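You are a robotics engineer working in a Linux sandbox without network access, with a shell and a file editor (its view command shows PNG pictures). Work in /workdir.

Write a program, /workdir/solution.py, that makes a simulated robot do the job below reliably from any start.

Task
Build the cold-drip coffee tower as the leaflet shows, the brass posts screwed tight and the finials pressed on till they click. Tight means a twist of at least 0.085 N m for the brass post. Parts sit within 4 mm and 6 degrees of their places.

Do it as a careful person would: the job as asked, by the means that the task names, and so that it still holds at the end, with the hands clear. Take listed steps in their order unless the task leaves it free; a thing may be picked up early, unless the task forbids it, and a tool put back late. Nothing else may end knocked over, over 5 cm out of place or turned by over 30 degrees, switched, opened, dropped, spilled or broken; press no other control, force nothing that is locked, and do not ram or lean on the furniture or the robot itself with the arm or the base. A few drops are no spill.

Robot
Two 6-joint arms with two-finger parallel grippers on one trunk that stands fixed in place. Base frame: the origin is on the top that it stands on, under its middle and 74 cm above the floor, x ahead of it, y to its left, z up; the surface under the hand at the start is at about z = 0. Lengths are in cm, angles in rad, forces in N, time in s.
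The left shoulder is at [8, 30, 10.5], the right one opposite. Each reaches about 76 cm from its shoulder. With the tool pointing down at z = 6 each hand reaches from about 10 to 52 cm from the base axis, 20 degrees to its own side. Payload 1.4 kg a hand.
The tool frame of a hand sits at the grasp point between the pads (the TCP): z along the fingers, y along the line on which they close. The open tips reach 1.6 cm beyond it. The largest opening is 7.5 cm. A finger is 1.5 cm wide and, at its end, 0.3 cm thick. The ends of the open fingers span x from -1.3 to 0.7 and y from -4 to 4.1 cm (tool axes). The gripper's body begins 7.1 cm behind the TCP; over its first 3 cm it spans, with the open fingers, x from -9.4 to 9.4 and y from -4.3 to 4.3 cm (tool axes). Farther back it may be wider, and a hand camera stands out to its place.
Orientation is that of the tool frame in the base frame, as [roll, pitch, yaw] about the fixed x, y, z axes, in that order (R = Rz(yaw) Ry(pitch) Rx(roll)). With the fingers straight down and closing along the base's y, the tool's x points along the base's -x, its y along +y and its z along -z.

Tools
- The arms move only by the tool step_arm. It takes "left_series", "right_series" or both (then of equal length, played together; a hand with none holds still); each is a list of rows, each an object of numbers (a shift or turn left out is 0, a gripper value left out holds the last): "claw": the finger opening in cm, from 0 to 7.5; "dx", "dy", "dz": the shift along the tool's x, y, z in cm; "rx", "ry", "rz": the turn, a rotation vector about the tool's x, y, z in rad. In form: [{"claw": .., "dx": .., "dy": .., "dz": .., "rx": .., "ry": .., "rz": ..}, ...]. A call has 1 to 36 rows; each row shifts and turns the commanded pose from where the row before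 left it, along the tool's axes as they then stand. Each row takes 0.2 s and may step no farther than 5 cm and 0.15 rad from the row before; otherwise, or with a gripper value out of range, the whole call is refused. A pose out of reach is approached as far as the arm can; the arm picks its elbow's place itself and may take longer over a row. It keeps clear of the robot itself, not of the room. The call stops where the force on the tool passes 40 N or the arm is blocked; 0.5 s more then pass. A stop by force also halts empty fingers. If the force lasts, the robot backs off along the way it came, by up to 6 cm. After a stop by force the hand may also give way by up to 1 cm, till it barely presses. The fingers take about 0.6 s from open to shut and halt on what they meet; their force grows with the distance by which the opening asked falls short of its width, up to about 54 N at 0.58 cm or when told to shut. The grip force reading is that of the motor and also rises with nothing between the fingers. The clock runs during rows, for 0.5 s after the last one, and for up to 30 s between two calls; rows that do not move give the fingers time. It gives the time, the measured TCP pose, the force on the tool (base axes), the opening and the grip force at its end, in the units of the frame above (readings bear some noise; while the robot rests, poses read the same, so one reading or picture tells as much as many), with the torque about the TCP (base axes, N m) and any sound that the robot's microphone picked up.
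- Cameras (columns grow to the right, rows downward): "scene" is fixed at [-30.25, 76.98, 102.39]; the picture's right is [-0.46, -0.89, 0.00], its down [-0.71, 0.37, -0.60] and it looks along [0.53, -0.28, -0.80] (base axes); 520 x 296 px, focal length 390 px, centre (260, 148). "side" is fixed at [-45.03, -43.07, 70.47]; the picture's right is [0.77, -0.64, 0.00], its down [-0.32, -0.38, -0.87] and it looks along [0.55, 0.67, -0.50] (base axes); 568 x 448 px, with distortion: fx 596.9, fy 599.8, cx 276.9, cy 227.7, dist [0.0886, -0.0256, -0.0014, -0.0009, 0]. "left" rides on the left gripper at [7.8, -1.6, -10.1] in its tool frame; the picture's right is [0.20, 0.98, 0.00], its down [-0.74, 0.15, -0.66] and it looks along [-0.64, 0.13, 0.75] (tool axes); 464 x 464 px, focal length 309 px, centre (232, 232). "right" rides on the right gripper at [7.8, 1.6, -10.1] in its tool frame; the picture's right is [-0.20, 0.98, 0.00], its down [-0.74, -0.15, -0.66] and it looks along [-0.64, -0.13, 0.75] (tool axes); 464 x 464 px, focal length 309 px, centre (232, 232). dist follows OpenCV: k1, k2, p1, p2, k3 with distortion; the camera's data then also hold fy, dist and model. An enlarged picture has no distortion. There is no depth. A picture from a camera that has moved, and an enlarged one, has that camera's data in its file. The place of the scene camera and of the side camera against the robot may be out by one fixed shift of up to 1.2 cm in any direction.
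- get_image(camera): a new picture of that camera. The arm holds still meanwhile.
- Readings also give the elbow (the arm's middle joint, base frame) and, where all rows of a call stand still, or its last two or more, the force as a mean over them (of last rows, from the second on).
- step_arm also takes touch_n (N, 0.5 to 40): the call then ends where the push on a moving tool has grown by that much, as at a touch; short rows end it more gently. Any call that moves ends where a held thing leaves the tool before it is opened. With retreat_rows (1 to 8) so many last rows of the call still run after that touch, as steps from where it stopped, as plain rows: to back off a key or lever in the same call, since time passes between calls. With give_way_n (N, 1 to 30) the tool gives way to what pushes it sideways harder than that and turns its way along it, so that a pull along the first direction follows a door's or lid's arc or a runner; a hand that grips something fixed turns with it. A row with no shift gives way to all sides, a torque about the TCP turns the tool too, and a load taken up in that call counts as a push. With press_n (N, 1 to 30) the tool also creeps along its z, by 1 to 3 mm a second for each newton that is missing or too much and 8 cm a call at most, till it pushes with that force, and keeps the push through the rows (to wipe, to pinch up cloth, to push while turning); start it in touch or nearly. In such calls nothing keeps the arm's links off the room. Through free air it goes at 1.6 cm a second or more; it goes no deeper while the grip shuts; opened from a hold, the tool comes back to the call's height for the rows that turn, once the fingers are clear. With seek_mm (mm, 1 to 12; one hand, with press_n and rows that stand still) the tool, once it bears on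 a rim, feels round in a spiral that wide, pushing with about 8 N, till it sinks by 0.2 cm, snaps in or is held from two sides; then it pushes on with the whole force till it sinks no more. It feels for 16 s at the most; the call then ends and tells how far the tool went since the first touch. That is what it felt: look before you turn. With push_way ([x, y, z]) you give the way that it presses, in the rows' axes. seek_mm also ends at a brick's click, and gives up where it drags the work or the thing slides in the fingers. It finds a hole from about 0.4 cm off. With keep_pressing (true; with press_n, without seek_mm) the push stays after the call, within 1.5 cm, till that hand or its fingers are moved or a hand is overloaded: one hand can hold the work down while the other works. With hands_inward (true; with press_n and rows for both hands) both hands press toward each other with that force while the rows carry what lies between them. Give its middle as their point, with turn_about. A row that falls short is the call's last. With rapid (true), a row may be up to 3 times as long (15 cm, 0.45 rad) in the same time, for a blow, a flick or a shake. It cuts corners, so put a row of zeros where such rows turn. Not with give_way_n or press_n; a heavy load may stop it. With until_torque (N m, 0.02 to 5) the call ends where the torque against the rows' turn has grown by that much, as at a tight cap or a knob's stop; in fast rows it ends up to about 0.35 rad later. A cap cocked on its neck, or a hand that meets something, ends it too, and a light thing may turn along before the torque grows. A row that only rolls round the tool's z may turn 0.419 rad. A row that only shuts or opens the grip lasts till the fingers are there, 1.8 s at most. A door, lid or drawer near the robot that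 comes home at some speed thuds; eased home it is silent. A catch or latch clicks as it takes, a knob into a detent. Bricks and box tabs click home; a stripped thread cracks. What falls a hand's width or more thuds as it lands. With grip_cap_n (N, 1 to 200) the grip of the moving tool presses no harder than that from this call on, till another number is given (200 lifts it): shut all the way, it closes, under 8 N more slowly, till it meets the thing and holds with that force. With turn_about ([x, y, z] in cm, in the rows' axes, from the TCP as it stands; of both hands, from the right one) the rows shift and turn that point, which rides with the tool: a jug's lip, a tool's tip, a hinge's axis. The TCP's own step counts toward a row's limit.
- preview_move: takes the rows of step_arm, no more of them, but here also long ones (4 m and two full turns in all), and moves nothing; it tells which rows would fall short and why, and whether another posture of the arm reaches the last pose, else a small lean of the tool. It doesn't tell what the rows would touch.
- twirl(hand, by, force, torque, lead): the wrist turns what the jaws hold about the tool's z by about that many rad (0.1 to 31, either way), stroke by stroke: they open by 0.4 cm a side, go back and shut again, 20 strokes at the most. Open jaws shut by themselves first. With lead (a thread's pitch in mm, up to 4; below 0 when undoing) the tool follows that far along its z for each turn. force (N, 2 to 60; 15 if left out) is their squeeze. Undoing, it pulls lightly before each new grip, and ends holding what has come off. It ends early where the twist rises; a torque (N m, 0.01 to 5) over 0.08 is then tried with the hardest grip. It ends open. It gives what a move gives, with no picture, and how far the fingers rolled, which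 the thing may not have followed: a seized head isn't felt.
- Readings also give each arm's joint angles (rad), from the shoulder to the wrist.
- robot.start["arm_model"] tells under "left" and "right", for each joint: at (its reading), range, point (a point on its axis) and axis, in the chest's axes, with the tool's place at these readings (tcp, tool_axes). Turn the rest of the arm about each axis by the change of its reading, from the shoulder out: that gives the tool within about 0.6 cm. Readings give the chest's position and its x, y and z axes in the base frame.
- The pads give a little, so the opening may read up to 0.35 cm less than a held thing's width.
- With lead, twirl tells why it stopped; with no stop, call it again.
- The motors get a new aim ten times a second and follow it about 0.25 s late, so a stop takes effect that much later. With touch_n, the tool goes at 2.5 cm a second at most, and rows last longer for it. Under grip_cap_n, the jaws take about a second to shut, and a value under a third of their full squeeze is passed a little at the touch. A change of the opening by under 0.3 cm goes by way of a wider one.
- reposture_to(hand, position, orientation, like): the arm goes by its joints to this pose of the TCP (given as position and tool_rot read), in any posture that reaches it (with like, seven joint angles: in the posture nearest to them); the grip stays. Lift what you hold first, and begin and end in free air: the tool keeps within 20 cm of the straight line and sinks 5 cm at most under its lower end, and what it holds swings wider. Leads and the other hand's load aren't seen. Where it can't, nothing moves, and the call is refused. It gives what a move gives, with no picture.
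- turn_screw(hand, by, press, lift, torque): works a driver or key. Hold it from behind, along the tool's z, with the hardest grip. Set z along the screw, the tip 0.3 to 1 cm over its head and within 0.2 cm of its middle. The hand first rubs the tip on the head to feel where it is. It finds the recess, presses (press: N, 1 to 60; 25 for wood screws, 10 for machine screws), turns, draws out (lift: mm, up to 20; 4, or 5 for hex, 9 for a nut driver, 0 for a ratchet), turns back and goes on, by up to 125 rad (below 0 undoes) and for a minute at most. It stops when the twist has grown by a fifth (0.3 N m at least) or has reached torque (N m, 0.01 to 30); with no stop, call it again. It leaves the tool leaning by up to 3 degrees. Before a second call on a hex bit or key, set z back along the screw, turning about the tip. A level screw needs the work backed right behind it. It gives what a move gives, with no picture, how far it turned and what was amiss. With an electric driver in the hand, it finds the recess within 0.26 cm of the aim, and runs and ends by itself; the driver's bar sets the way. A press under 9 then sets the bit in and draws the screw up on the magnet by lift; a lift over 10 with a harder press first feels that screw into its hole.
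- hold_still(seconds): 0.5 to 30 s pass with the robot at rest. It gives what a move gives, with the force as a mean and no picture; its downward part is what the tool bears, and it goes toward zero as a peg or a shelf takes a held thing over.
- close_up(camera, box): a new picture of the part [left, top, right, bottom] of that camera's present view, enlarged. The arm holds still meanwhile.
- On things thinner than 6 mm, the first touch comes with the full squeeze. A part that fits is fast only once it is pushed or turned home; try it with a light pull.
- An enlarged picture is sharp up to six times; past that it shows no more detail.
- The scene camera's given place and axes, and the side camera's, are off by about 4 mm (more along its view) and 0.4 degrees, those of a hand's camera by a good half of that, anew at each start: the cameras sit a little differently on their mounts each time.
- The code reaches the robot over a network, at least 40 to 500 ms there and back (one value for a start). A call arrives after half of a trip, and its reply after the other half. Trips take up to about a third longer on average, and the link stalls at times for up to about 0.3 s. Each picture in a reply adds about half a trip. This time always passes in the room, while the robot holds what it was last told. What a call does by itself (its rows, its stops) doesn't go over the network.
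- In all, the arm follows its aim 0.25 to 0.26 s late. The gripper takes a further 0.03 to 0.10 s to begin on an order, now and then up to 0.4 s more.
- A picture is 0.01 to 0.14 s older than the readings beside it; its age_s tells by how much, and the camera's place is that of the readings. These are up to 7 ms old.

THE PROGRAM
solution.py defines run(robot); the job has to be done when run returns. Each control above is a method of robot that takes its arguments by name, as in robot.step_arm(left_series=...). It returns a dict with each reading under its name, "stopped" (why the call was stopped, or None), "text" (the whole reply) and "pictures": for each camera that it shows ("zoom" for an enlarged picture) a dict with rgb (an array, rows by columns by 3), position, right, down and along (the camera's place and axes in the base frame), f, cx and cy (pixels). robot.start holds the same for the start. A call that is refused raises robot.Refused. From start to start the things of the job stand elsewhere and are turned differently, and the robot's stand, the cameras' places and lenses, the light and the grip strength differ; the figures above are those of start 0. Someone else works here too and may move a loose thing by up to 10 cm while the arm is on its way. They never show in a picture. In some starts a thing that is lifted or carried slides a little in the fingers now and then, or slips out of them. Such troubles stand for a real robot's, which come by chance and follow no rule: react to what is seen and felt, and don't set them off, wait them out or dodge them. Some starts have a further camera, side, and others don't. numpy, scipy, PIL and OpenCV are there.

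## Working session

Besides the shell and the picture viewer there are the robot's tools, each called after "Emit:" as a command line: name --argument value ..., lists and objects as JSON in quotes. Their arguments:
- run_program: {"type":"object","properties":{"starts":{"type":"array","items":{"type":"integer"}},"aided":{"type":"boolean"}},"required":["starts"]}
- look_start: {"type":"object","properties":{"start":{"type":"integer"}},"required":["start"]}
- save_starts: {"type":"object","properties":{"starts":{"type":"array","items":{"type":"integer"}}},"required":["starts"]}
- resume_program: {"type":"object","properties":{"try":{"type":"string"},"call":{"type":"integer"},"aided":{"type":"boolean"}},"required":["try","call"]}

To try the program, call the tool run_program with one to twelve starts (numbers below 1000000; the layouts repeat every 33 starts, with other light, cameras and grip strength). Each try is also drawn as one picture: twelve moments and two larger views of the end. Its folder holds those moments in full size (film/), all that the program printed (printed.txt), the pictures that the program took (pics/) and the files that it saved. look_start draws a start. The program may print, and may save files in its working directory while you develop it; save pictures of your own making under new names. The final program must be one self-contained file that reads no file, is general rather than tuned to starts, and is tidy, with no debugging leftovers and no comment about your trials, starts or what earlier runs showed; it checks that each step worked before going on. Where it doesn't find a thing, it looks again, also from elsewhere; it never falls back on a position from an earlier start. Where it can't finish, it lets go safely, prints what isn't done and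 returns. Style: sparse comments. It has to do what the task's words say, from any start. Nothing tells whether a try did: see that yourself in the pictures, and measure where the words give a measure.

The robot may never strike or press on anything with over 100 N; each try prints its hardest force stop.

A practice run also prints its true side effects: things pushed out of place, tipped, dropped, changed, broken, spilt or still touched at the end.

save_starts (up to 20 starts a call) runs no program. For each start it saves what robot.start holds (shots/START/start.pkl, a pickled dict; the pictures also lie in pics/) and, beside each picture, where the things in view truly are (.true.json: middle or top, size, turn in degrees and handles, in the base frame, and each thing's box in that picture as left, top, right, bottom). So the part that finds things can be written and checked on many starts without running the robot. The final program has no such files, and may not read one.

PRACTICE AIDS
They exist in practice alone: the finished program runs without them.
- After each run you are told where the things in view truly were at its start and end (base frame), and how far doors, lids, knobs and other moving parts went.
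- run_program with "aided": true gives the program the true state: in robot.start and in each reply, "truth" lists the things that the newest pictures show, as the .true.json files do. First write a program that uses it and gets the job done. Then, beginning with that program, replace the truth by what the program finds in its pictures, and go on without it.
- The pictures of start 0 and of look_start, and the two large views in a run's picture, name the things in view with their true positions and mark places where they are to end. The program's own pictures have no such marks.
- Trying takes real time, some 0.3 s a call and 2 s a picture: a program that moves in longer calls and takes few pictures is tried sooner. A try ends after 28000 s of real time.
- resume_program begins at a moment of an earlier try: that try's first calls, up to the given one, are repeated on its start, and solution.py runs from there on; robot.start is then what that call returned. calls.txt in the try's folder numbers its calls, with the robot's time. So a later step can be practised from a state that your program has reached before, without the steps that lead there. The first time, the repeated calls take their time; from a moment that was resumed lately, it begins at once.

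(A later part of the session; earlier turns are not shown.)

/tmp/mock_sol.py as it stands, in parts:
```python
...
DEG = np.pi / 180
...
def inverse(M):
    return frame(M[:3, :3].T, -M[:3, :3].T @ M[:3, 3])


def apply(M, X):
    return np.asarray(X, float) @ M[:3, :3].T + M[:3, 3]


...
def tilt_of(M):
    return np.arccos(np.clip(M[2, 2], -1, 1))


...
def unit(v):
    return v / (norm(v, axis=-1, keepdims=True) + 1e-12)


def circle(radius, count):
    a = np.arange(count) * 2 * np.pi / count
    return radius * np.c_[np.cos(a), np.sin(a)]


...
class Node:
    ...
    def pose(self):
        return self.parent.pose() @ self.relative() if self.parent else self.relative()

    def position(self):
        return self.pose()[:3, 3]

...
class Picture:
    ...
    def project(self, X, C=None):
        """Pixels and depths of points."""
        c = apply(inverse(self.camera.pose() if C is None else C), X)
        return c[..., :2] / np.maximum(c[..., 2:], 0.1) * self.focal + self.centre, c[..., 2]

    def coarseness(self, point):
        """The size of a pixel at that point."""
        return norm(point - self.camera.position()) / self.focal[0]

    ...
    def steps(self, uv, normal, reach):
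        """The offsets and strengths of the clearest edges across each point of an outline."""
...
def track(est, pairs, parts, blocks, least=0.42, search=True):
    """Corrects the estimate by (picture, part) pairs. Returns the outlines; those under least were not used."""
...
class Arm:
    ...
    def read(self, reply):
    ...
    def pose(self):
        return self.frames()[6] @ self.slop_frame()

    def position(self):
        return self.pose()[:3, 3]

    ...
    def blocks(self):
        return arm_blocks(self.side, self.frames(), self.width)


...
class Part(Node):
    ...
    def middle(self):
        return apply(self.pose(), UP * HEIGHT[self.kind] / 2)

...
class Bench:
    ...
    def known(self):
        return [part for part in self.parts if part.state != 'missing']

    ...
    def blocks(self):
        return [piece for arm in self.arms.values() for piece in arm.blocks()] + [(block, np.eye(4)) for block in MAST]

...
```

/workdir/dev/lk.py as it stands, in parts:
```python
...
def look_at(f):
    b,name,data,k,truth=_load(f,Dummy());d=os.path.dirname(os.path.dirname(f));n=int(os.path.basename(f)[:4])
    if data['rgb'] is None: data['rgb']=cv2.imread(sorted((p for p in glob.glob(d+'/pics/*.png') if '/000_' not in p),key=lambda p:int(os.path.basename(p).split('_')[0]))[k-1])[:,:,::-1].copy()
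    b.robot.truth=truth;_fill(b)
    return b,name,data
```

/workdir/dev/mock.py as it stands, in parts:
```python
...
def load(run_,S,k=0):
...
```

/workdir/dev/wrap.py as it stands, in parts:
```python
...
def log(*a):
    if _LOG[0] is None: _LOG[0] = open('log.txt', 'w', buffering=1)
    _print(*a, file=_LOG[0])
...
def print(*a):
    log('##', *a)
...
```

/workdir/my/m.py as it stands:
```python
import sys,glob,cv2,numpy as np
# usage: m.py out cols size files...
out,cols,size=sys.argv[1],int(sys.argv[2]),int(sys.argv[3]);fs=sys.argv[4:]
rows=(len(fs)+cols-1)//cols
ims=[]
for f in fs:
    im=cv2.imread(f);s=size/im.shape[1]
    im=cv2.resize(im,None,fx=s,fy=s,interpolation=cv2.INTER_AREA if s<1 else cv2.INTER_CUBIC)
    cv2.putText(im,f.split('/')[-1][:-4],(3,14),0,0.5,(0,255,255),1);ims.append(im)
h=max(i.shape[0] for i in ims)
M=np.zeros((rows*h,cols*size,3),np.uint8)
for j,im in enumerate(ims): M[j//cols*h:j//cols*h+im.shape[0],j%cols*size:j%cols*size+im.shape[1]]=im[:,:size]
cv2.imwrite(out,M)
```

View /tmp/a.jpg

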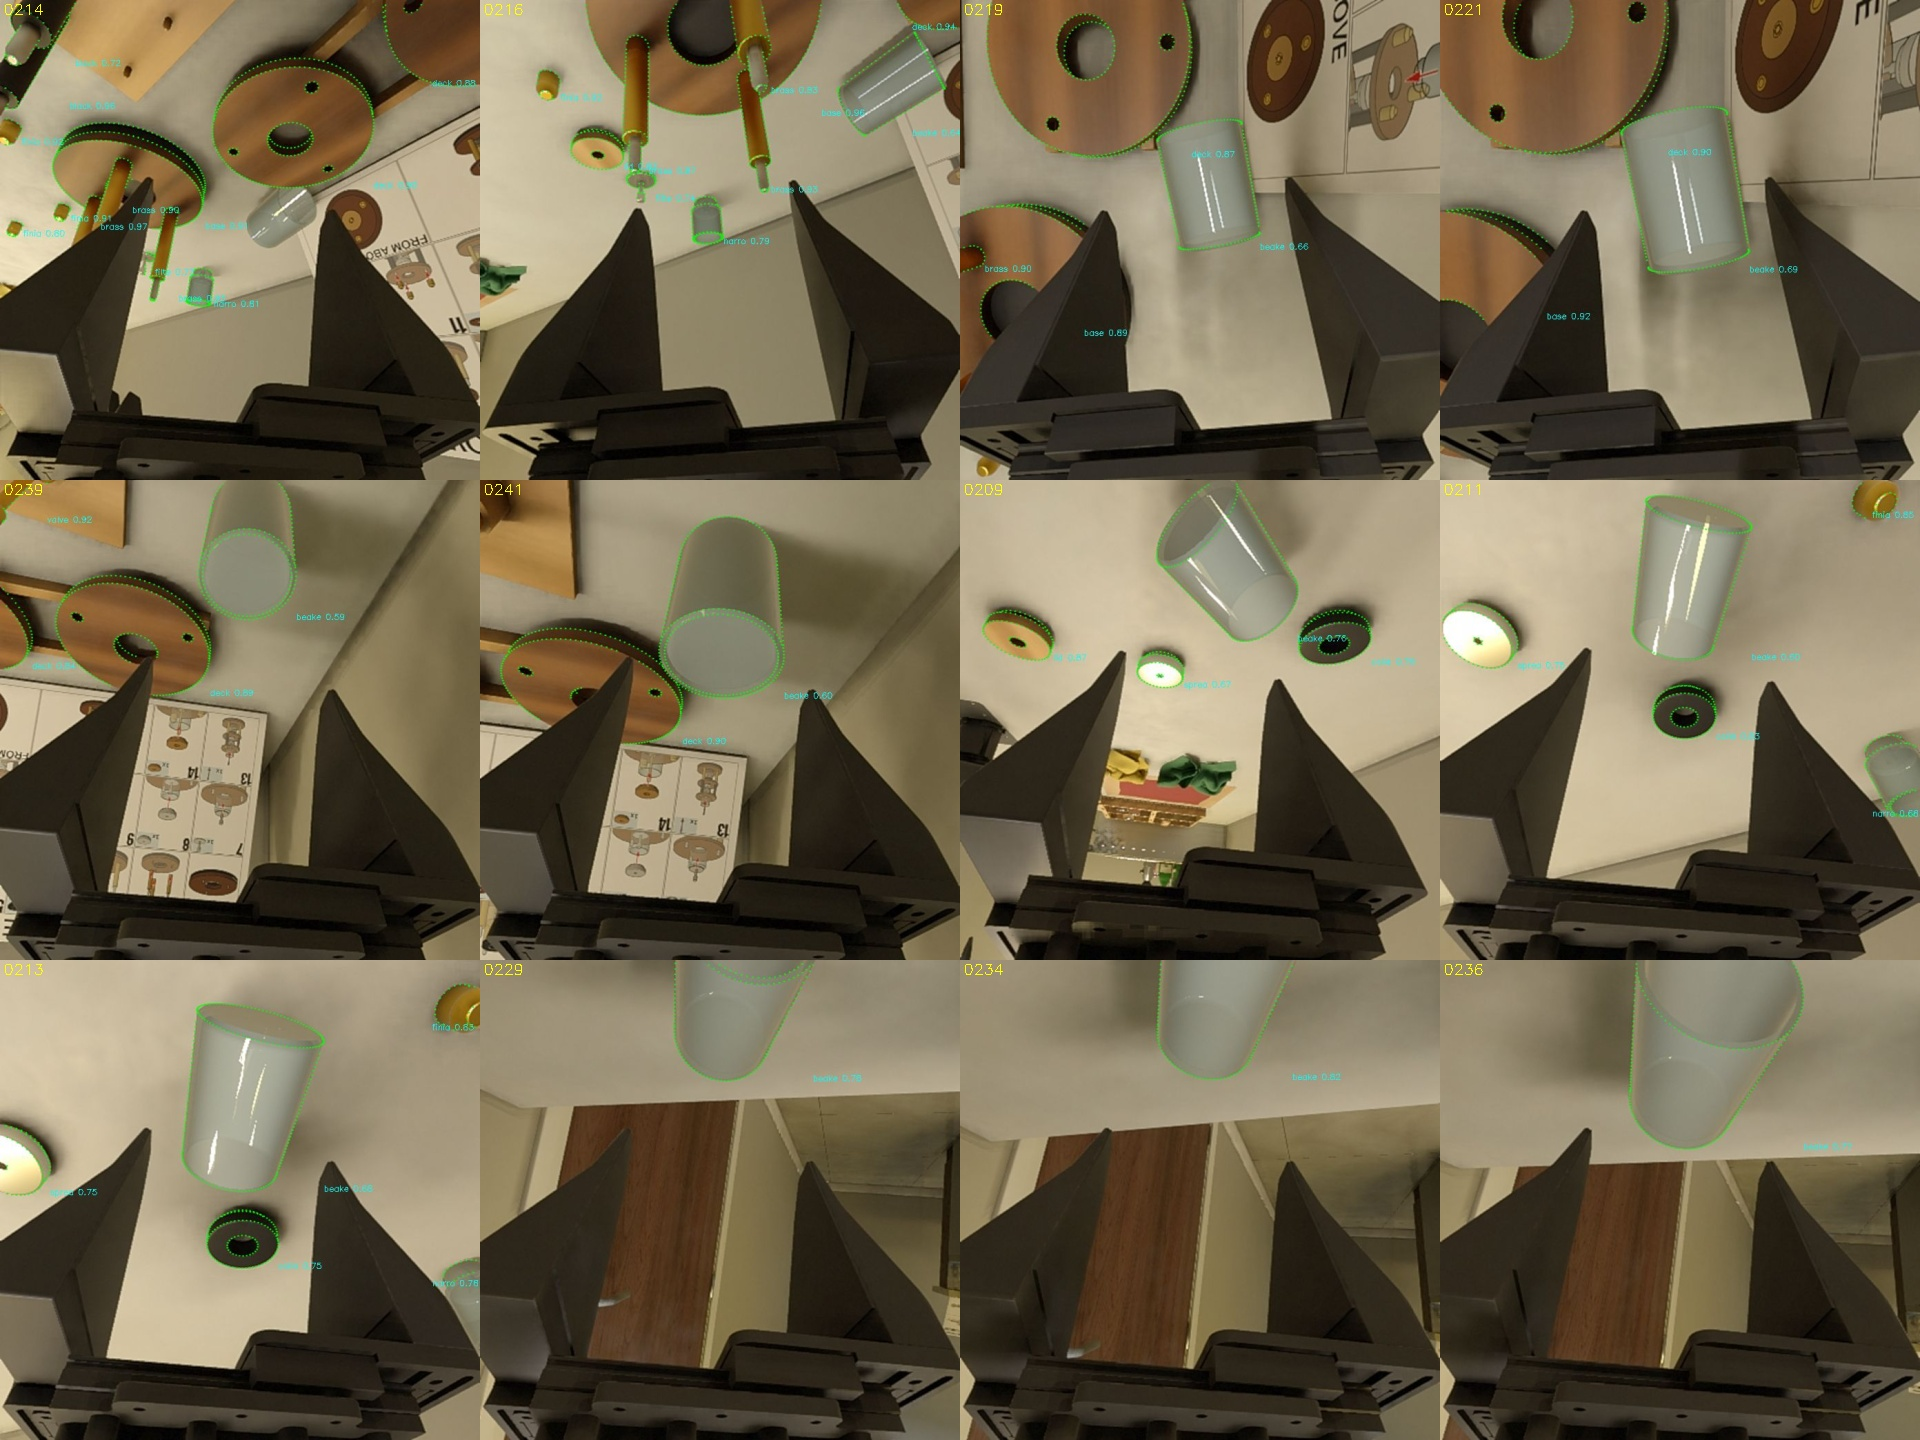

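```bash
cd /workdir && for s in 300 305 306 301; do n=$(grep -A3 INJECT data/036/$s/log.txt | grep -oE "^   [0-9]+ " | tail -1); echo $s $n $(ls data/036/$s/views | awk -v n=$n '$1+0>n' | head -5); grep ^TRUE data/036/$s/log.txt | cut -c1-250; done; ls runs/036_start306/film | tail -3
```

```text
300 264
TRUE [ 36.5 -13. ] bea +1+0 z4.9 | col +1-3 z9.7 t81 |
305 252
TRUE [36.5 27. ] bea +0+0 z4.9 | col +1+0 z8.8 |
306 574
TRUE [36.5 27. ] bea +0-1 z4.9 | col +0-1 z8.8 | dec -2-1 z12.1 | nar -1-1 z14.3 | fil +0-2 z14.9 | spr -1-2 z17.8 | dec -1-1 z21.9 |
301 592
TRUE [36.5 -3. ] bea -2+1 z4.9 | col -1+0 z8.8 | dec -1+0 z12.1 | nar -2+0 z14.3 | fil -1+0 z14.9 | spr -1+0 z17.8 | dec +0+1 z21.9 |
09_1262s.png
10_1482s.png
11_1676s.pngawk: fatal: cannot open file `$1+0>n' for reading: No such file or directory
awk: fatal: cannot open file `$1+0>n' for reading: No such file or directory
awk: fatal: cannot open file `$1+0>n' for reading: No such file or directory
awk: fatal: cannot open file `$1+0>n' for reading: No such file or directory
```

```bash
cd /workdir && nx(){ ls data/036/$1/views | awk -v n=$2 '$1+0>n' | sed -n "$3" | sed "s|^|data/036/$1/views/|"; }; python my/m.py /tmp/a.jpg 4 480 $(nx 300 262 '1,3p') $(nx 305 250 '1,1p') $(nx 306 573 '1,4p') $(nx 301 591 '1,4p')
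```

```text
(no output)
```

View /tmp/a.jpg

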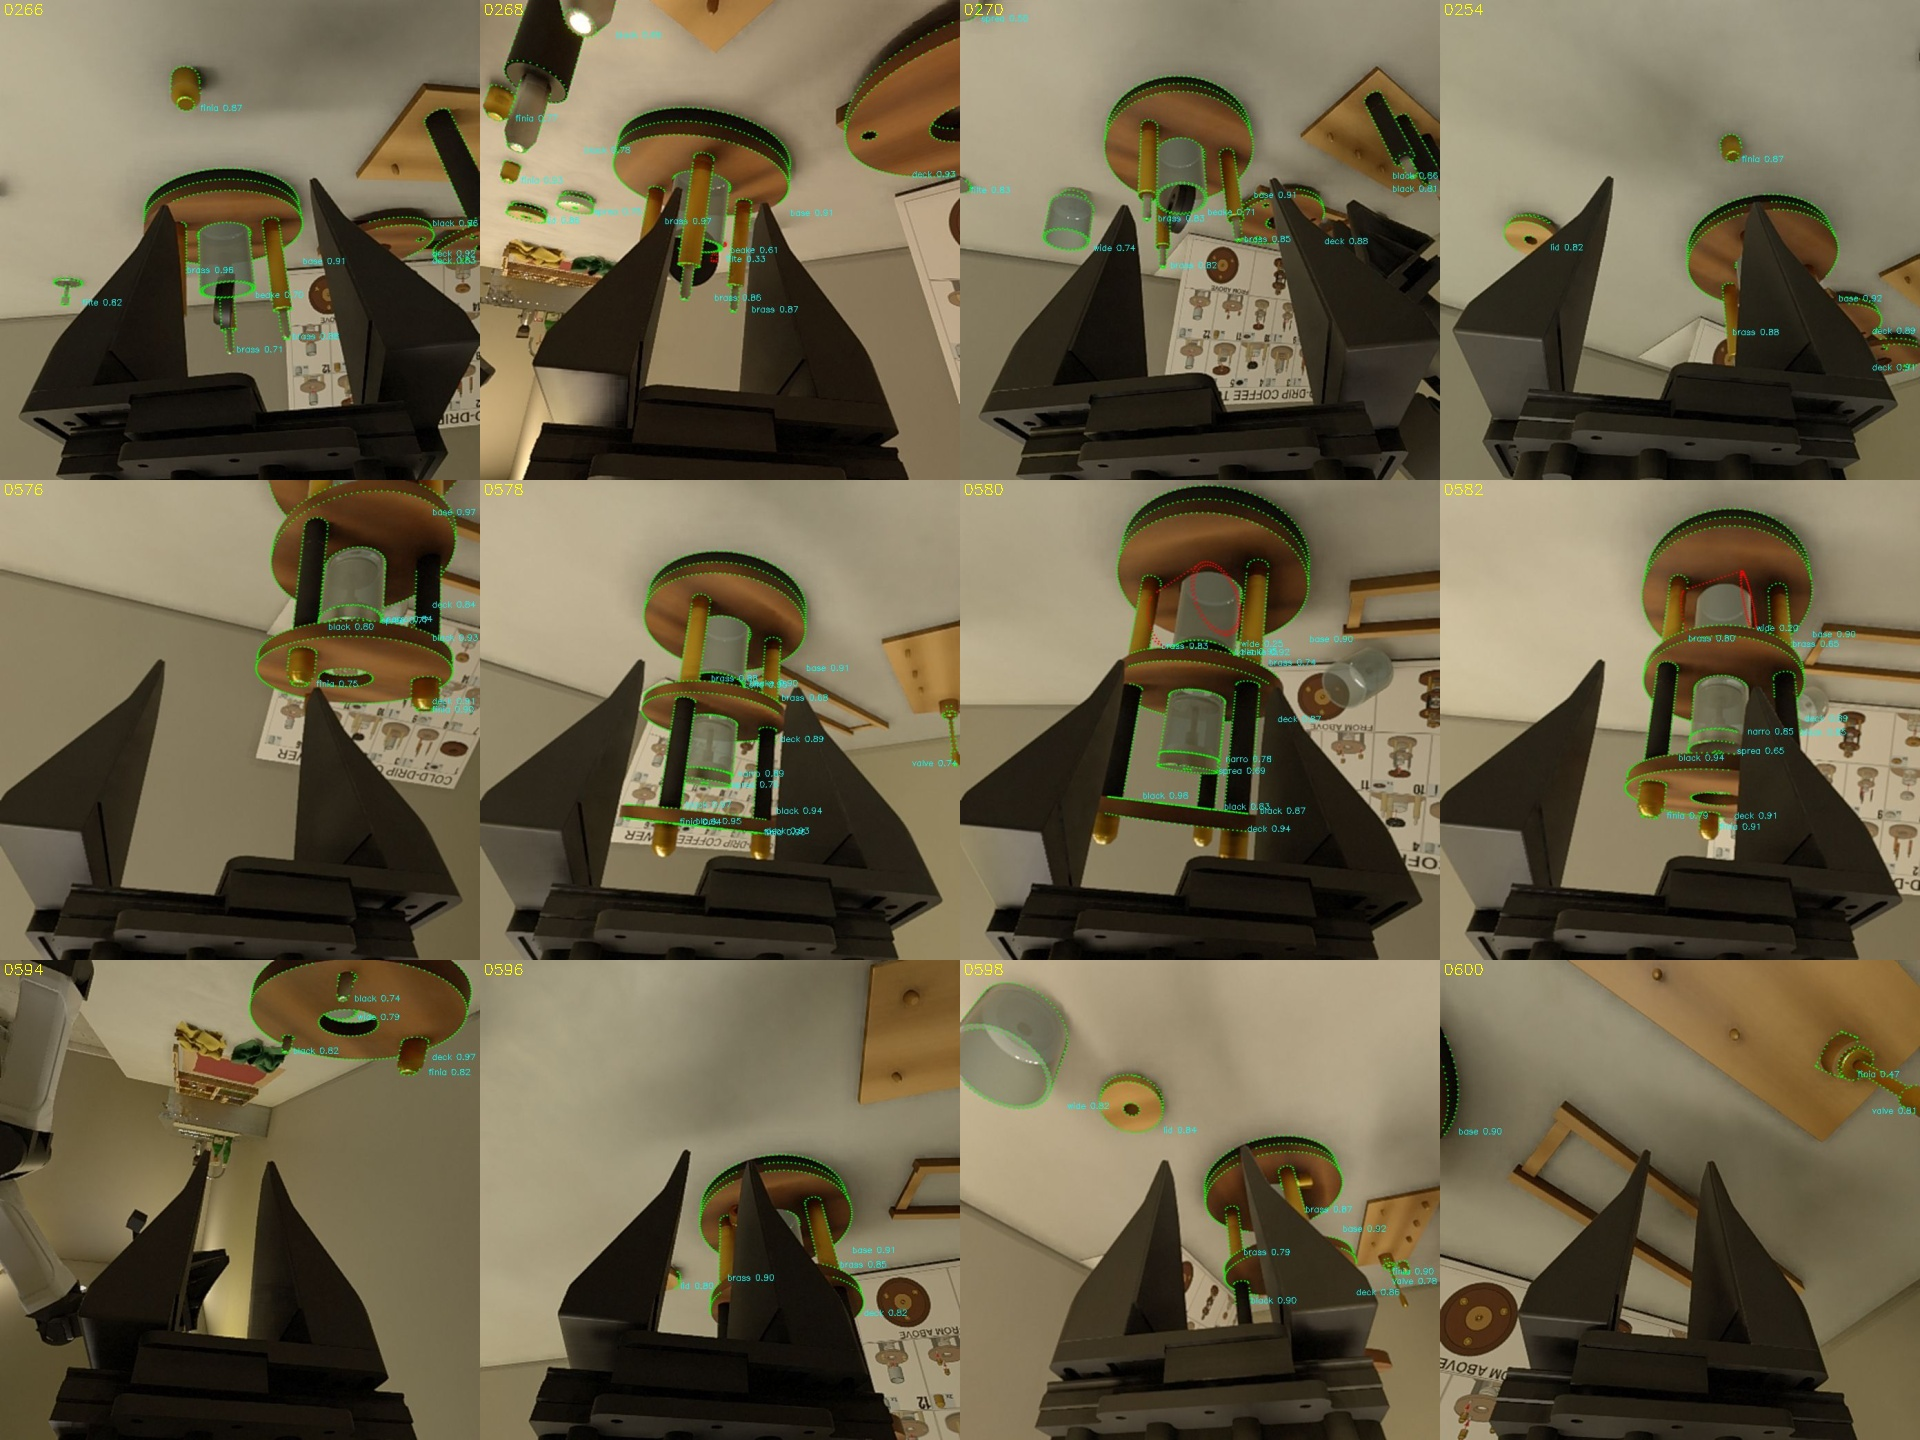

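```bash
cd /workdir && cat > dev/floor.py <<'EOF'
exec(open('/workdir/dev/lk.py').read())
import re
out=[]
for d in sorted(glob.glob('/workdir/data/036/*')):
    L=open(d+'/log.txt').read()
    ns=[int(m[1]) for m in re.finditer(r'^   (\d+) look (?:left|right) .*beake[LHB]:(0\.[5-9]\d)/(100|9\d|8\d)',L,re.M)]
    if d[-3:] not in ('304','308','310'): ns=ns[::3]
    for n in ns[:45]:
        try: b,name,data=look_at(d+'/looks/%04d.pkl'%n)
        except Exception as e: continue
        T=[t for t in b.robot.truth or [] if t['name']=='tall glass beaker']
        pic=Picture(b.cameras[name],data);known=b.known()
        p=[p for p in known if p.kind=='beaker']
        if not p or not T: continue
        p=p[0]
        lines=track(b.est,[(pic,q) for q in known if pic.coarseness(q.middle())<0.3],known,b.blocks())
        M=p.pose();eye=apply(inverse(M),pic.camera.position())
        far_bottom=eye[2]>3.7
        view=np.arcsin(abs(eye[2]-3.7)/norm(eye-(0,0,3.7)))/DEG
        res=[]
        for r in (2.4,2.55,2.7,2.8):
          for z in (0.0,0.15,0.3,0.45,0.6):
            ring=circle(1,60);ring=ring[ring@unit(eye[:2])<-0.2]
            X=apply(M,np.c_[r*ring,np.full(len(ring),z if far_bottom else 7.5-z)]);way=np.c_[-ring[:,1],ring[:,0],0*ring[:,0]]@M[:3,:3].T
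            uv=pic.project(X)[0];al=unit(pic.project(X+0.01*way)[0]-uv)
            o,s=pic.steps(uv,al[:,::-1]*[-1,1],3)
            res.append((s*np.exp(-0.5*(o/0.8)**2)).max(1).mean())
        out.append((d[-3:],n,p.state,tilt_of(M)/DEG,T[0]['tilt'],far_bottom,view,pic.coarseness(p.middle()),np.array(res)))
pickle.dump(out,open('/tmp/floor.pkl','wb'))
EOF
OMP_NUM_THREADS=1 timeout 550 python dev/floor.py; python - <<'EOF'
import pickle,numpy as np
np.set_printoptions(precision=2,suppress=True,linewidth=200)
o=pickle.load(open('/tmp/floor.pkl','rb'))
up=[x for x in o if x[4]<10 and x[5]]; dn=[x for x in o if x[4]>170 and x[5]]
print(len(o),len(up),len(dn))
print(np.mean([x[8] for x in up],0).reshape(4,5));print(np.mean([x[8] for x in dn],0).reshape(4,5))
for nm,g in (('up',up),('dn',dn)):
    for lo,hi in ((0,20),(20,35),(35,55),(55,90)):
        v=[x[8].reshape(4,5)[1:3,1:4].max() for x in g if lo<=x[6]<hi]
        if v: print(nm,lo,hi,len(v),np.percentile(v,[0,10,50,90,100]))
for x in o:
    if 60<x[4]<120: print(x[:3],'far_bottom',x[5],'view %.0f'%x[6],'%.2f'%x[8].reshape(4,5)[1:3,1:4].max())
EOF
```

```text
105 50 27
[[0.15 0.34 0.38 0.33 0.55]
 [0.37 0.33 0.43 0.68 0.41]
 [0.4  0.52 0.52 0.24 0.11]
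 [0.44 0.45 0.27 0.14 0.12]]
[[0.08 0.15 0.23 0.23 0.2 ]
 [0.33 0.3  0.2  0.14 0.09]
 [0.13 0.13 0.09 0.07 0.06]
 [0.13 0.11 0.07 0.07 0.07]]
up 0 20 2 [0.31 0.35 0.51 0.67 0.71]
up 20 35 8 [0.29 0.34 0.7  0.74 0.76]
up 35 55 20 [0.55 0.59 0.73 0.78 0.8 ]
up 55 90 20 [0.42 0.58 0.74 0.81 0.88]
dn 0 20 1 [0.74 0.74 0.74 0.74 0.74]
dn 20 35 1 [0.17 0.17 0.17 0.17 0.17]
dn 35 55 5 [0.13 0.16 0.22 0.43 0.48]
dn 55 90 20 [0.06 0.1  0.43 0.57 0.64]
('304', 423, 'loose') far_bottom True view 24 0.16
('304', 425, 'loose') far_bottom False view 7 0.46
('304', 427, 'loose') far_bottom False view 3 0.61
('304', 452, 'loose') far_bottom False view 7 0.24
('304', 456, 'loose') far_bottom False view 40 0.16
('304', 463, 'held') far_bottom False view 53 0.24
('304', 466, 'held') far_bottom False view 53 0.15
('304', 475, 'loose') far_bottom False view 13 0.49
('304', 477, 'loose') far_bottom True view 2 0.50
('308', 216, 'loose') far_bottom False view 6 0.22
('308', 219, 'loose') far_bottom True view 2 0.25
('308', 221, 'loose') far_bottom True view 1 0.28
('310', 209, 'loose') far_bottom False view 31 0.27
('310', 211, 'loose') far_bottom False view 21 0.14
('310', 213, 'loose') far_bottom False view 23 0.17
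('310', 218, 'held') far_bottom False view 32 0.20
('310', 221, 'held') far_bottom False view 32 0.15
('310', 231, 'loose') far_bottom True view 59 0.50
('310', 242, 'held') far_bottom False view 65 0.79
('310', 245, 'held') far_bottom False view 65 0.82
('310', 253, 'loose') far_bottom False view 16 0.42
('310', 255, 'loose') far_bottom True view 0 0.59
```

```bash
cd /workdir && python - <<'EOF'
import pickle,numpy as np
np.set_printoptions(precision=2,suppress=True,linewidth=200)
o=pickle.load(open('/tmp/floor.pkl','rb'))
for nm,g in (('up',[x for x in o if x[4]<10 and x[5]]),('dn',[x for x in o if x[4]>170 and x[5]])):
    for st in ('loose','held','built'):
        v=sorted((round(float(x[8].reshape(4,5)[1,3]),2),int(x[6]),round(float(x[7]),2)) for x in g if x[2]==st and x[6]>22)
        print(nm,st,len(v),v[:8] if nm=='up' else v[-8:])
EOF
```

```text
up loose 37 [(0.36, 24, 0.17), (0.55, 62, 0.07), (0.56, 52, 0.09), (0.58, 55, 0.06), (0.59, 54, 0.08), (0.62, 59, 0.08), (0.63, 43, 0.11), (0.64, 42, 0.09)]
up held 1 [(0.55, 39, 0.05)]
up built 9 [(0.42, 55, 0.08), (0.69, 62, 0.09), (0.71, 34, 0.09), (0.71, 63, 0.08), (0.71, 65, 0.08), (0.73, 60, 0.09), (0.75, 44, 0.11), (0.75, 66, 0.09)]
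dn loose 10 [(0.05, 61, 0.06), (0.06, 64, 0.06), (0.06, 67, 0.08), (0.07, 60, 0.06), (0.07, 62, 0.08), (0.08, 62, 0.08), (0.2, 52, 0.06), (0.2, 52, 0.06)]
dn held 4 [(0.15, 47, 0.05), (0.15, 57, 0.05), (0.17, 57, 0.05), (0.21, 47, 0.05)]
dn built 12 [(0.09, 39, 0.08), (0.09, 63, 0.07), (0.09, 63, 0.08), (0.1, 59, 0.07), (0.11, 62, 0.08), (0.39, 65, 0.09), (0.5, 64, 0.09), (0.52, 63, 0.09)]
```

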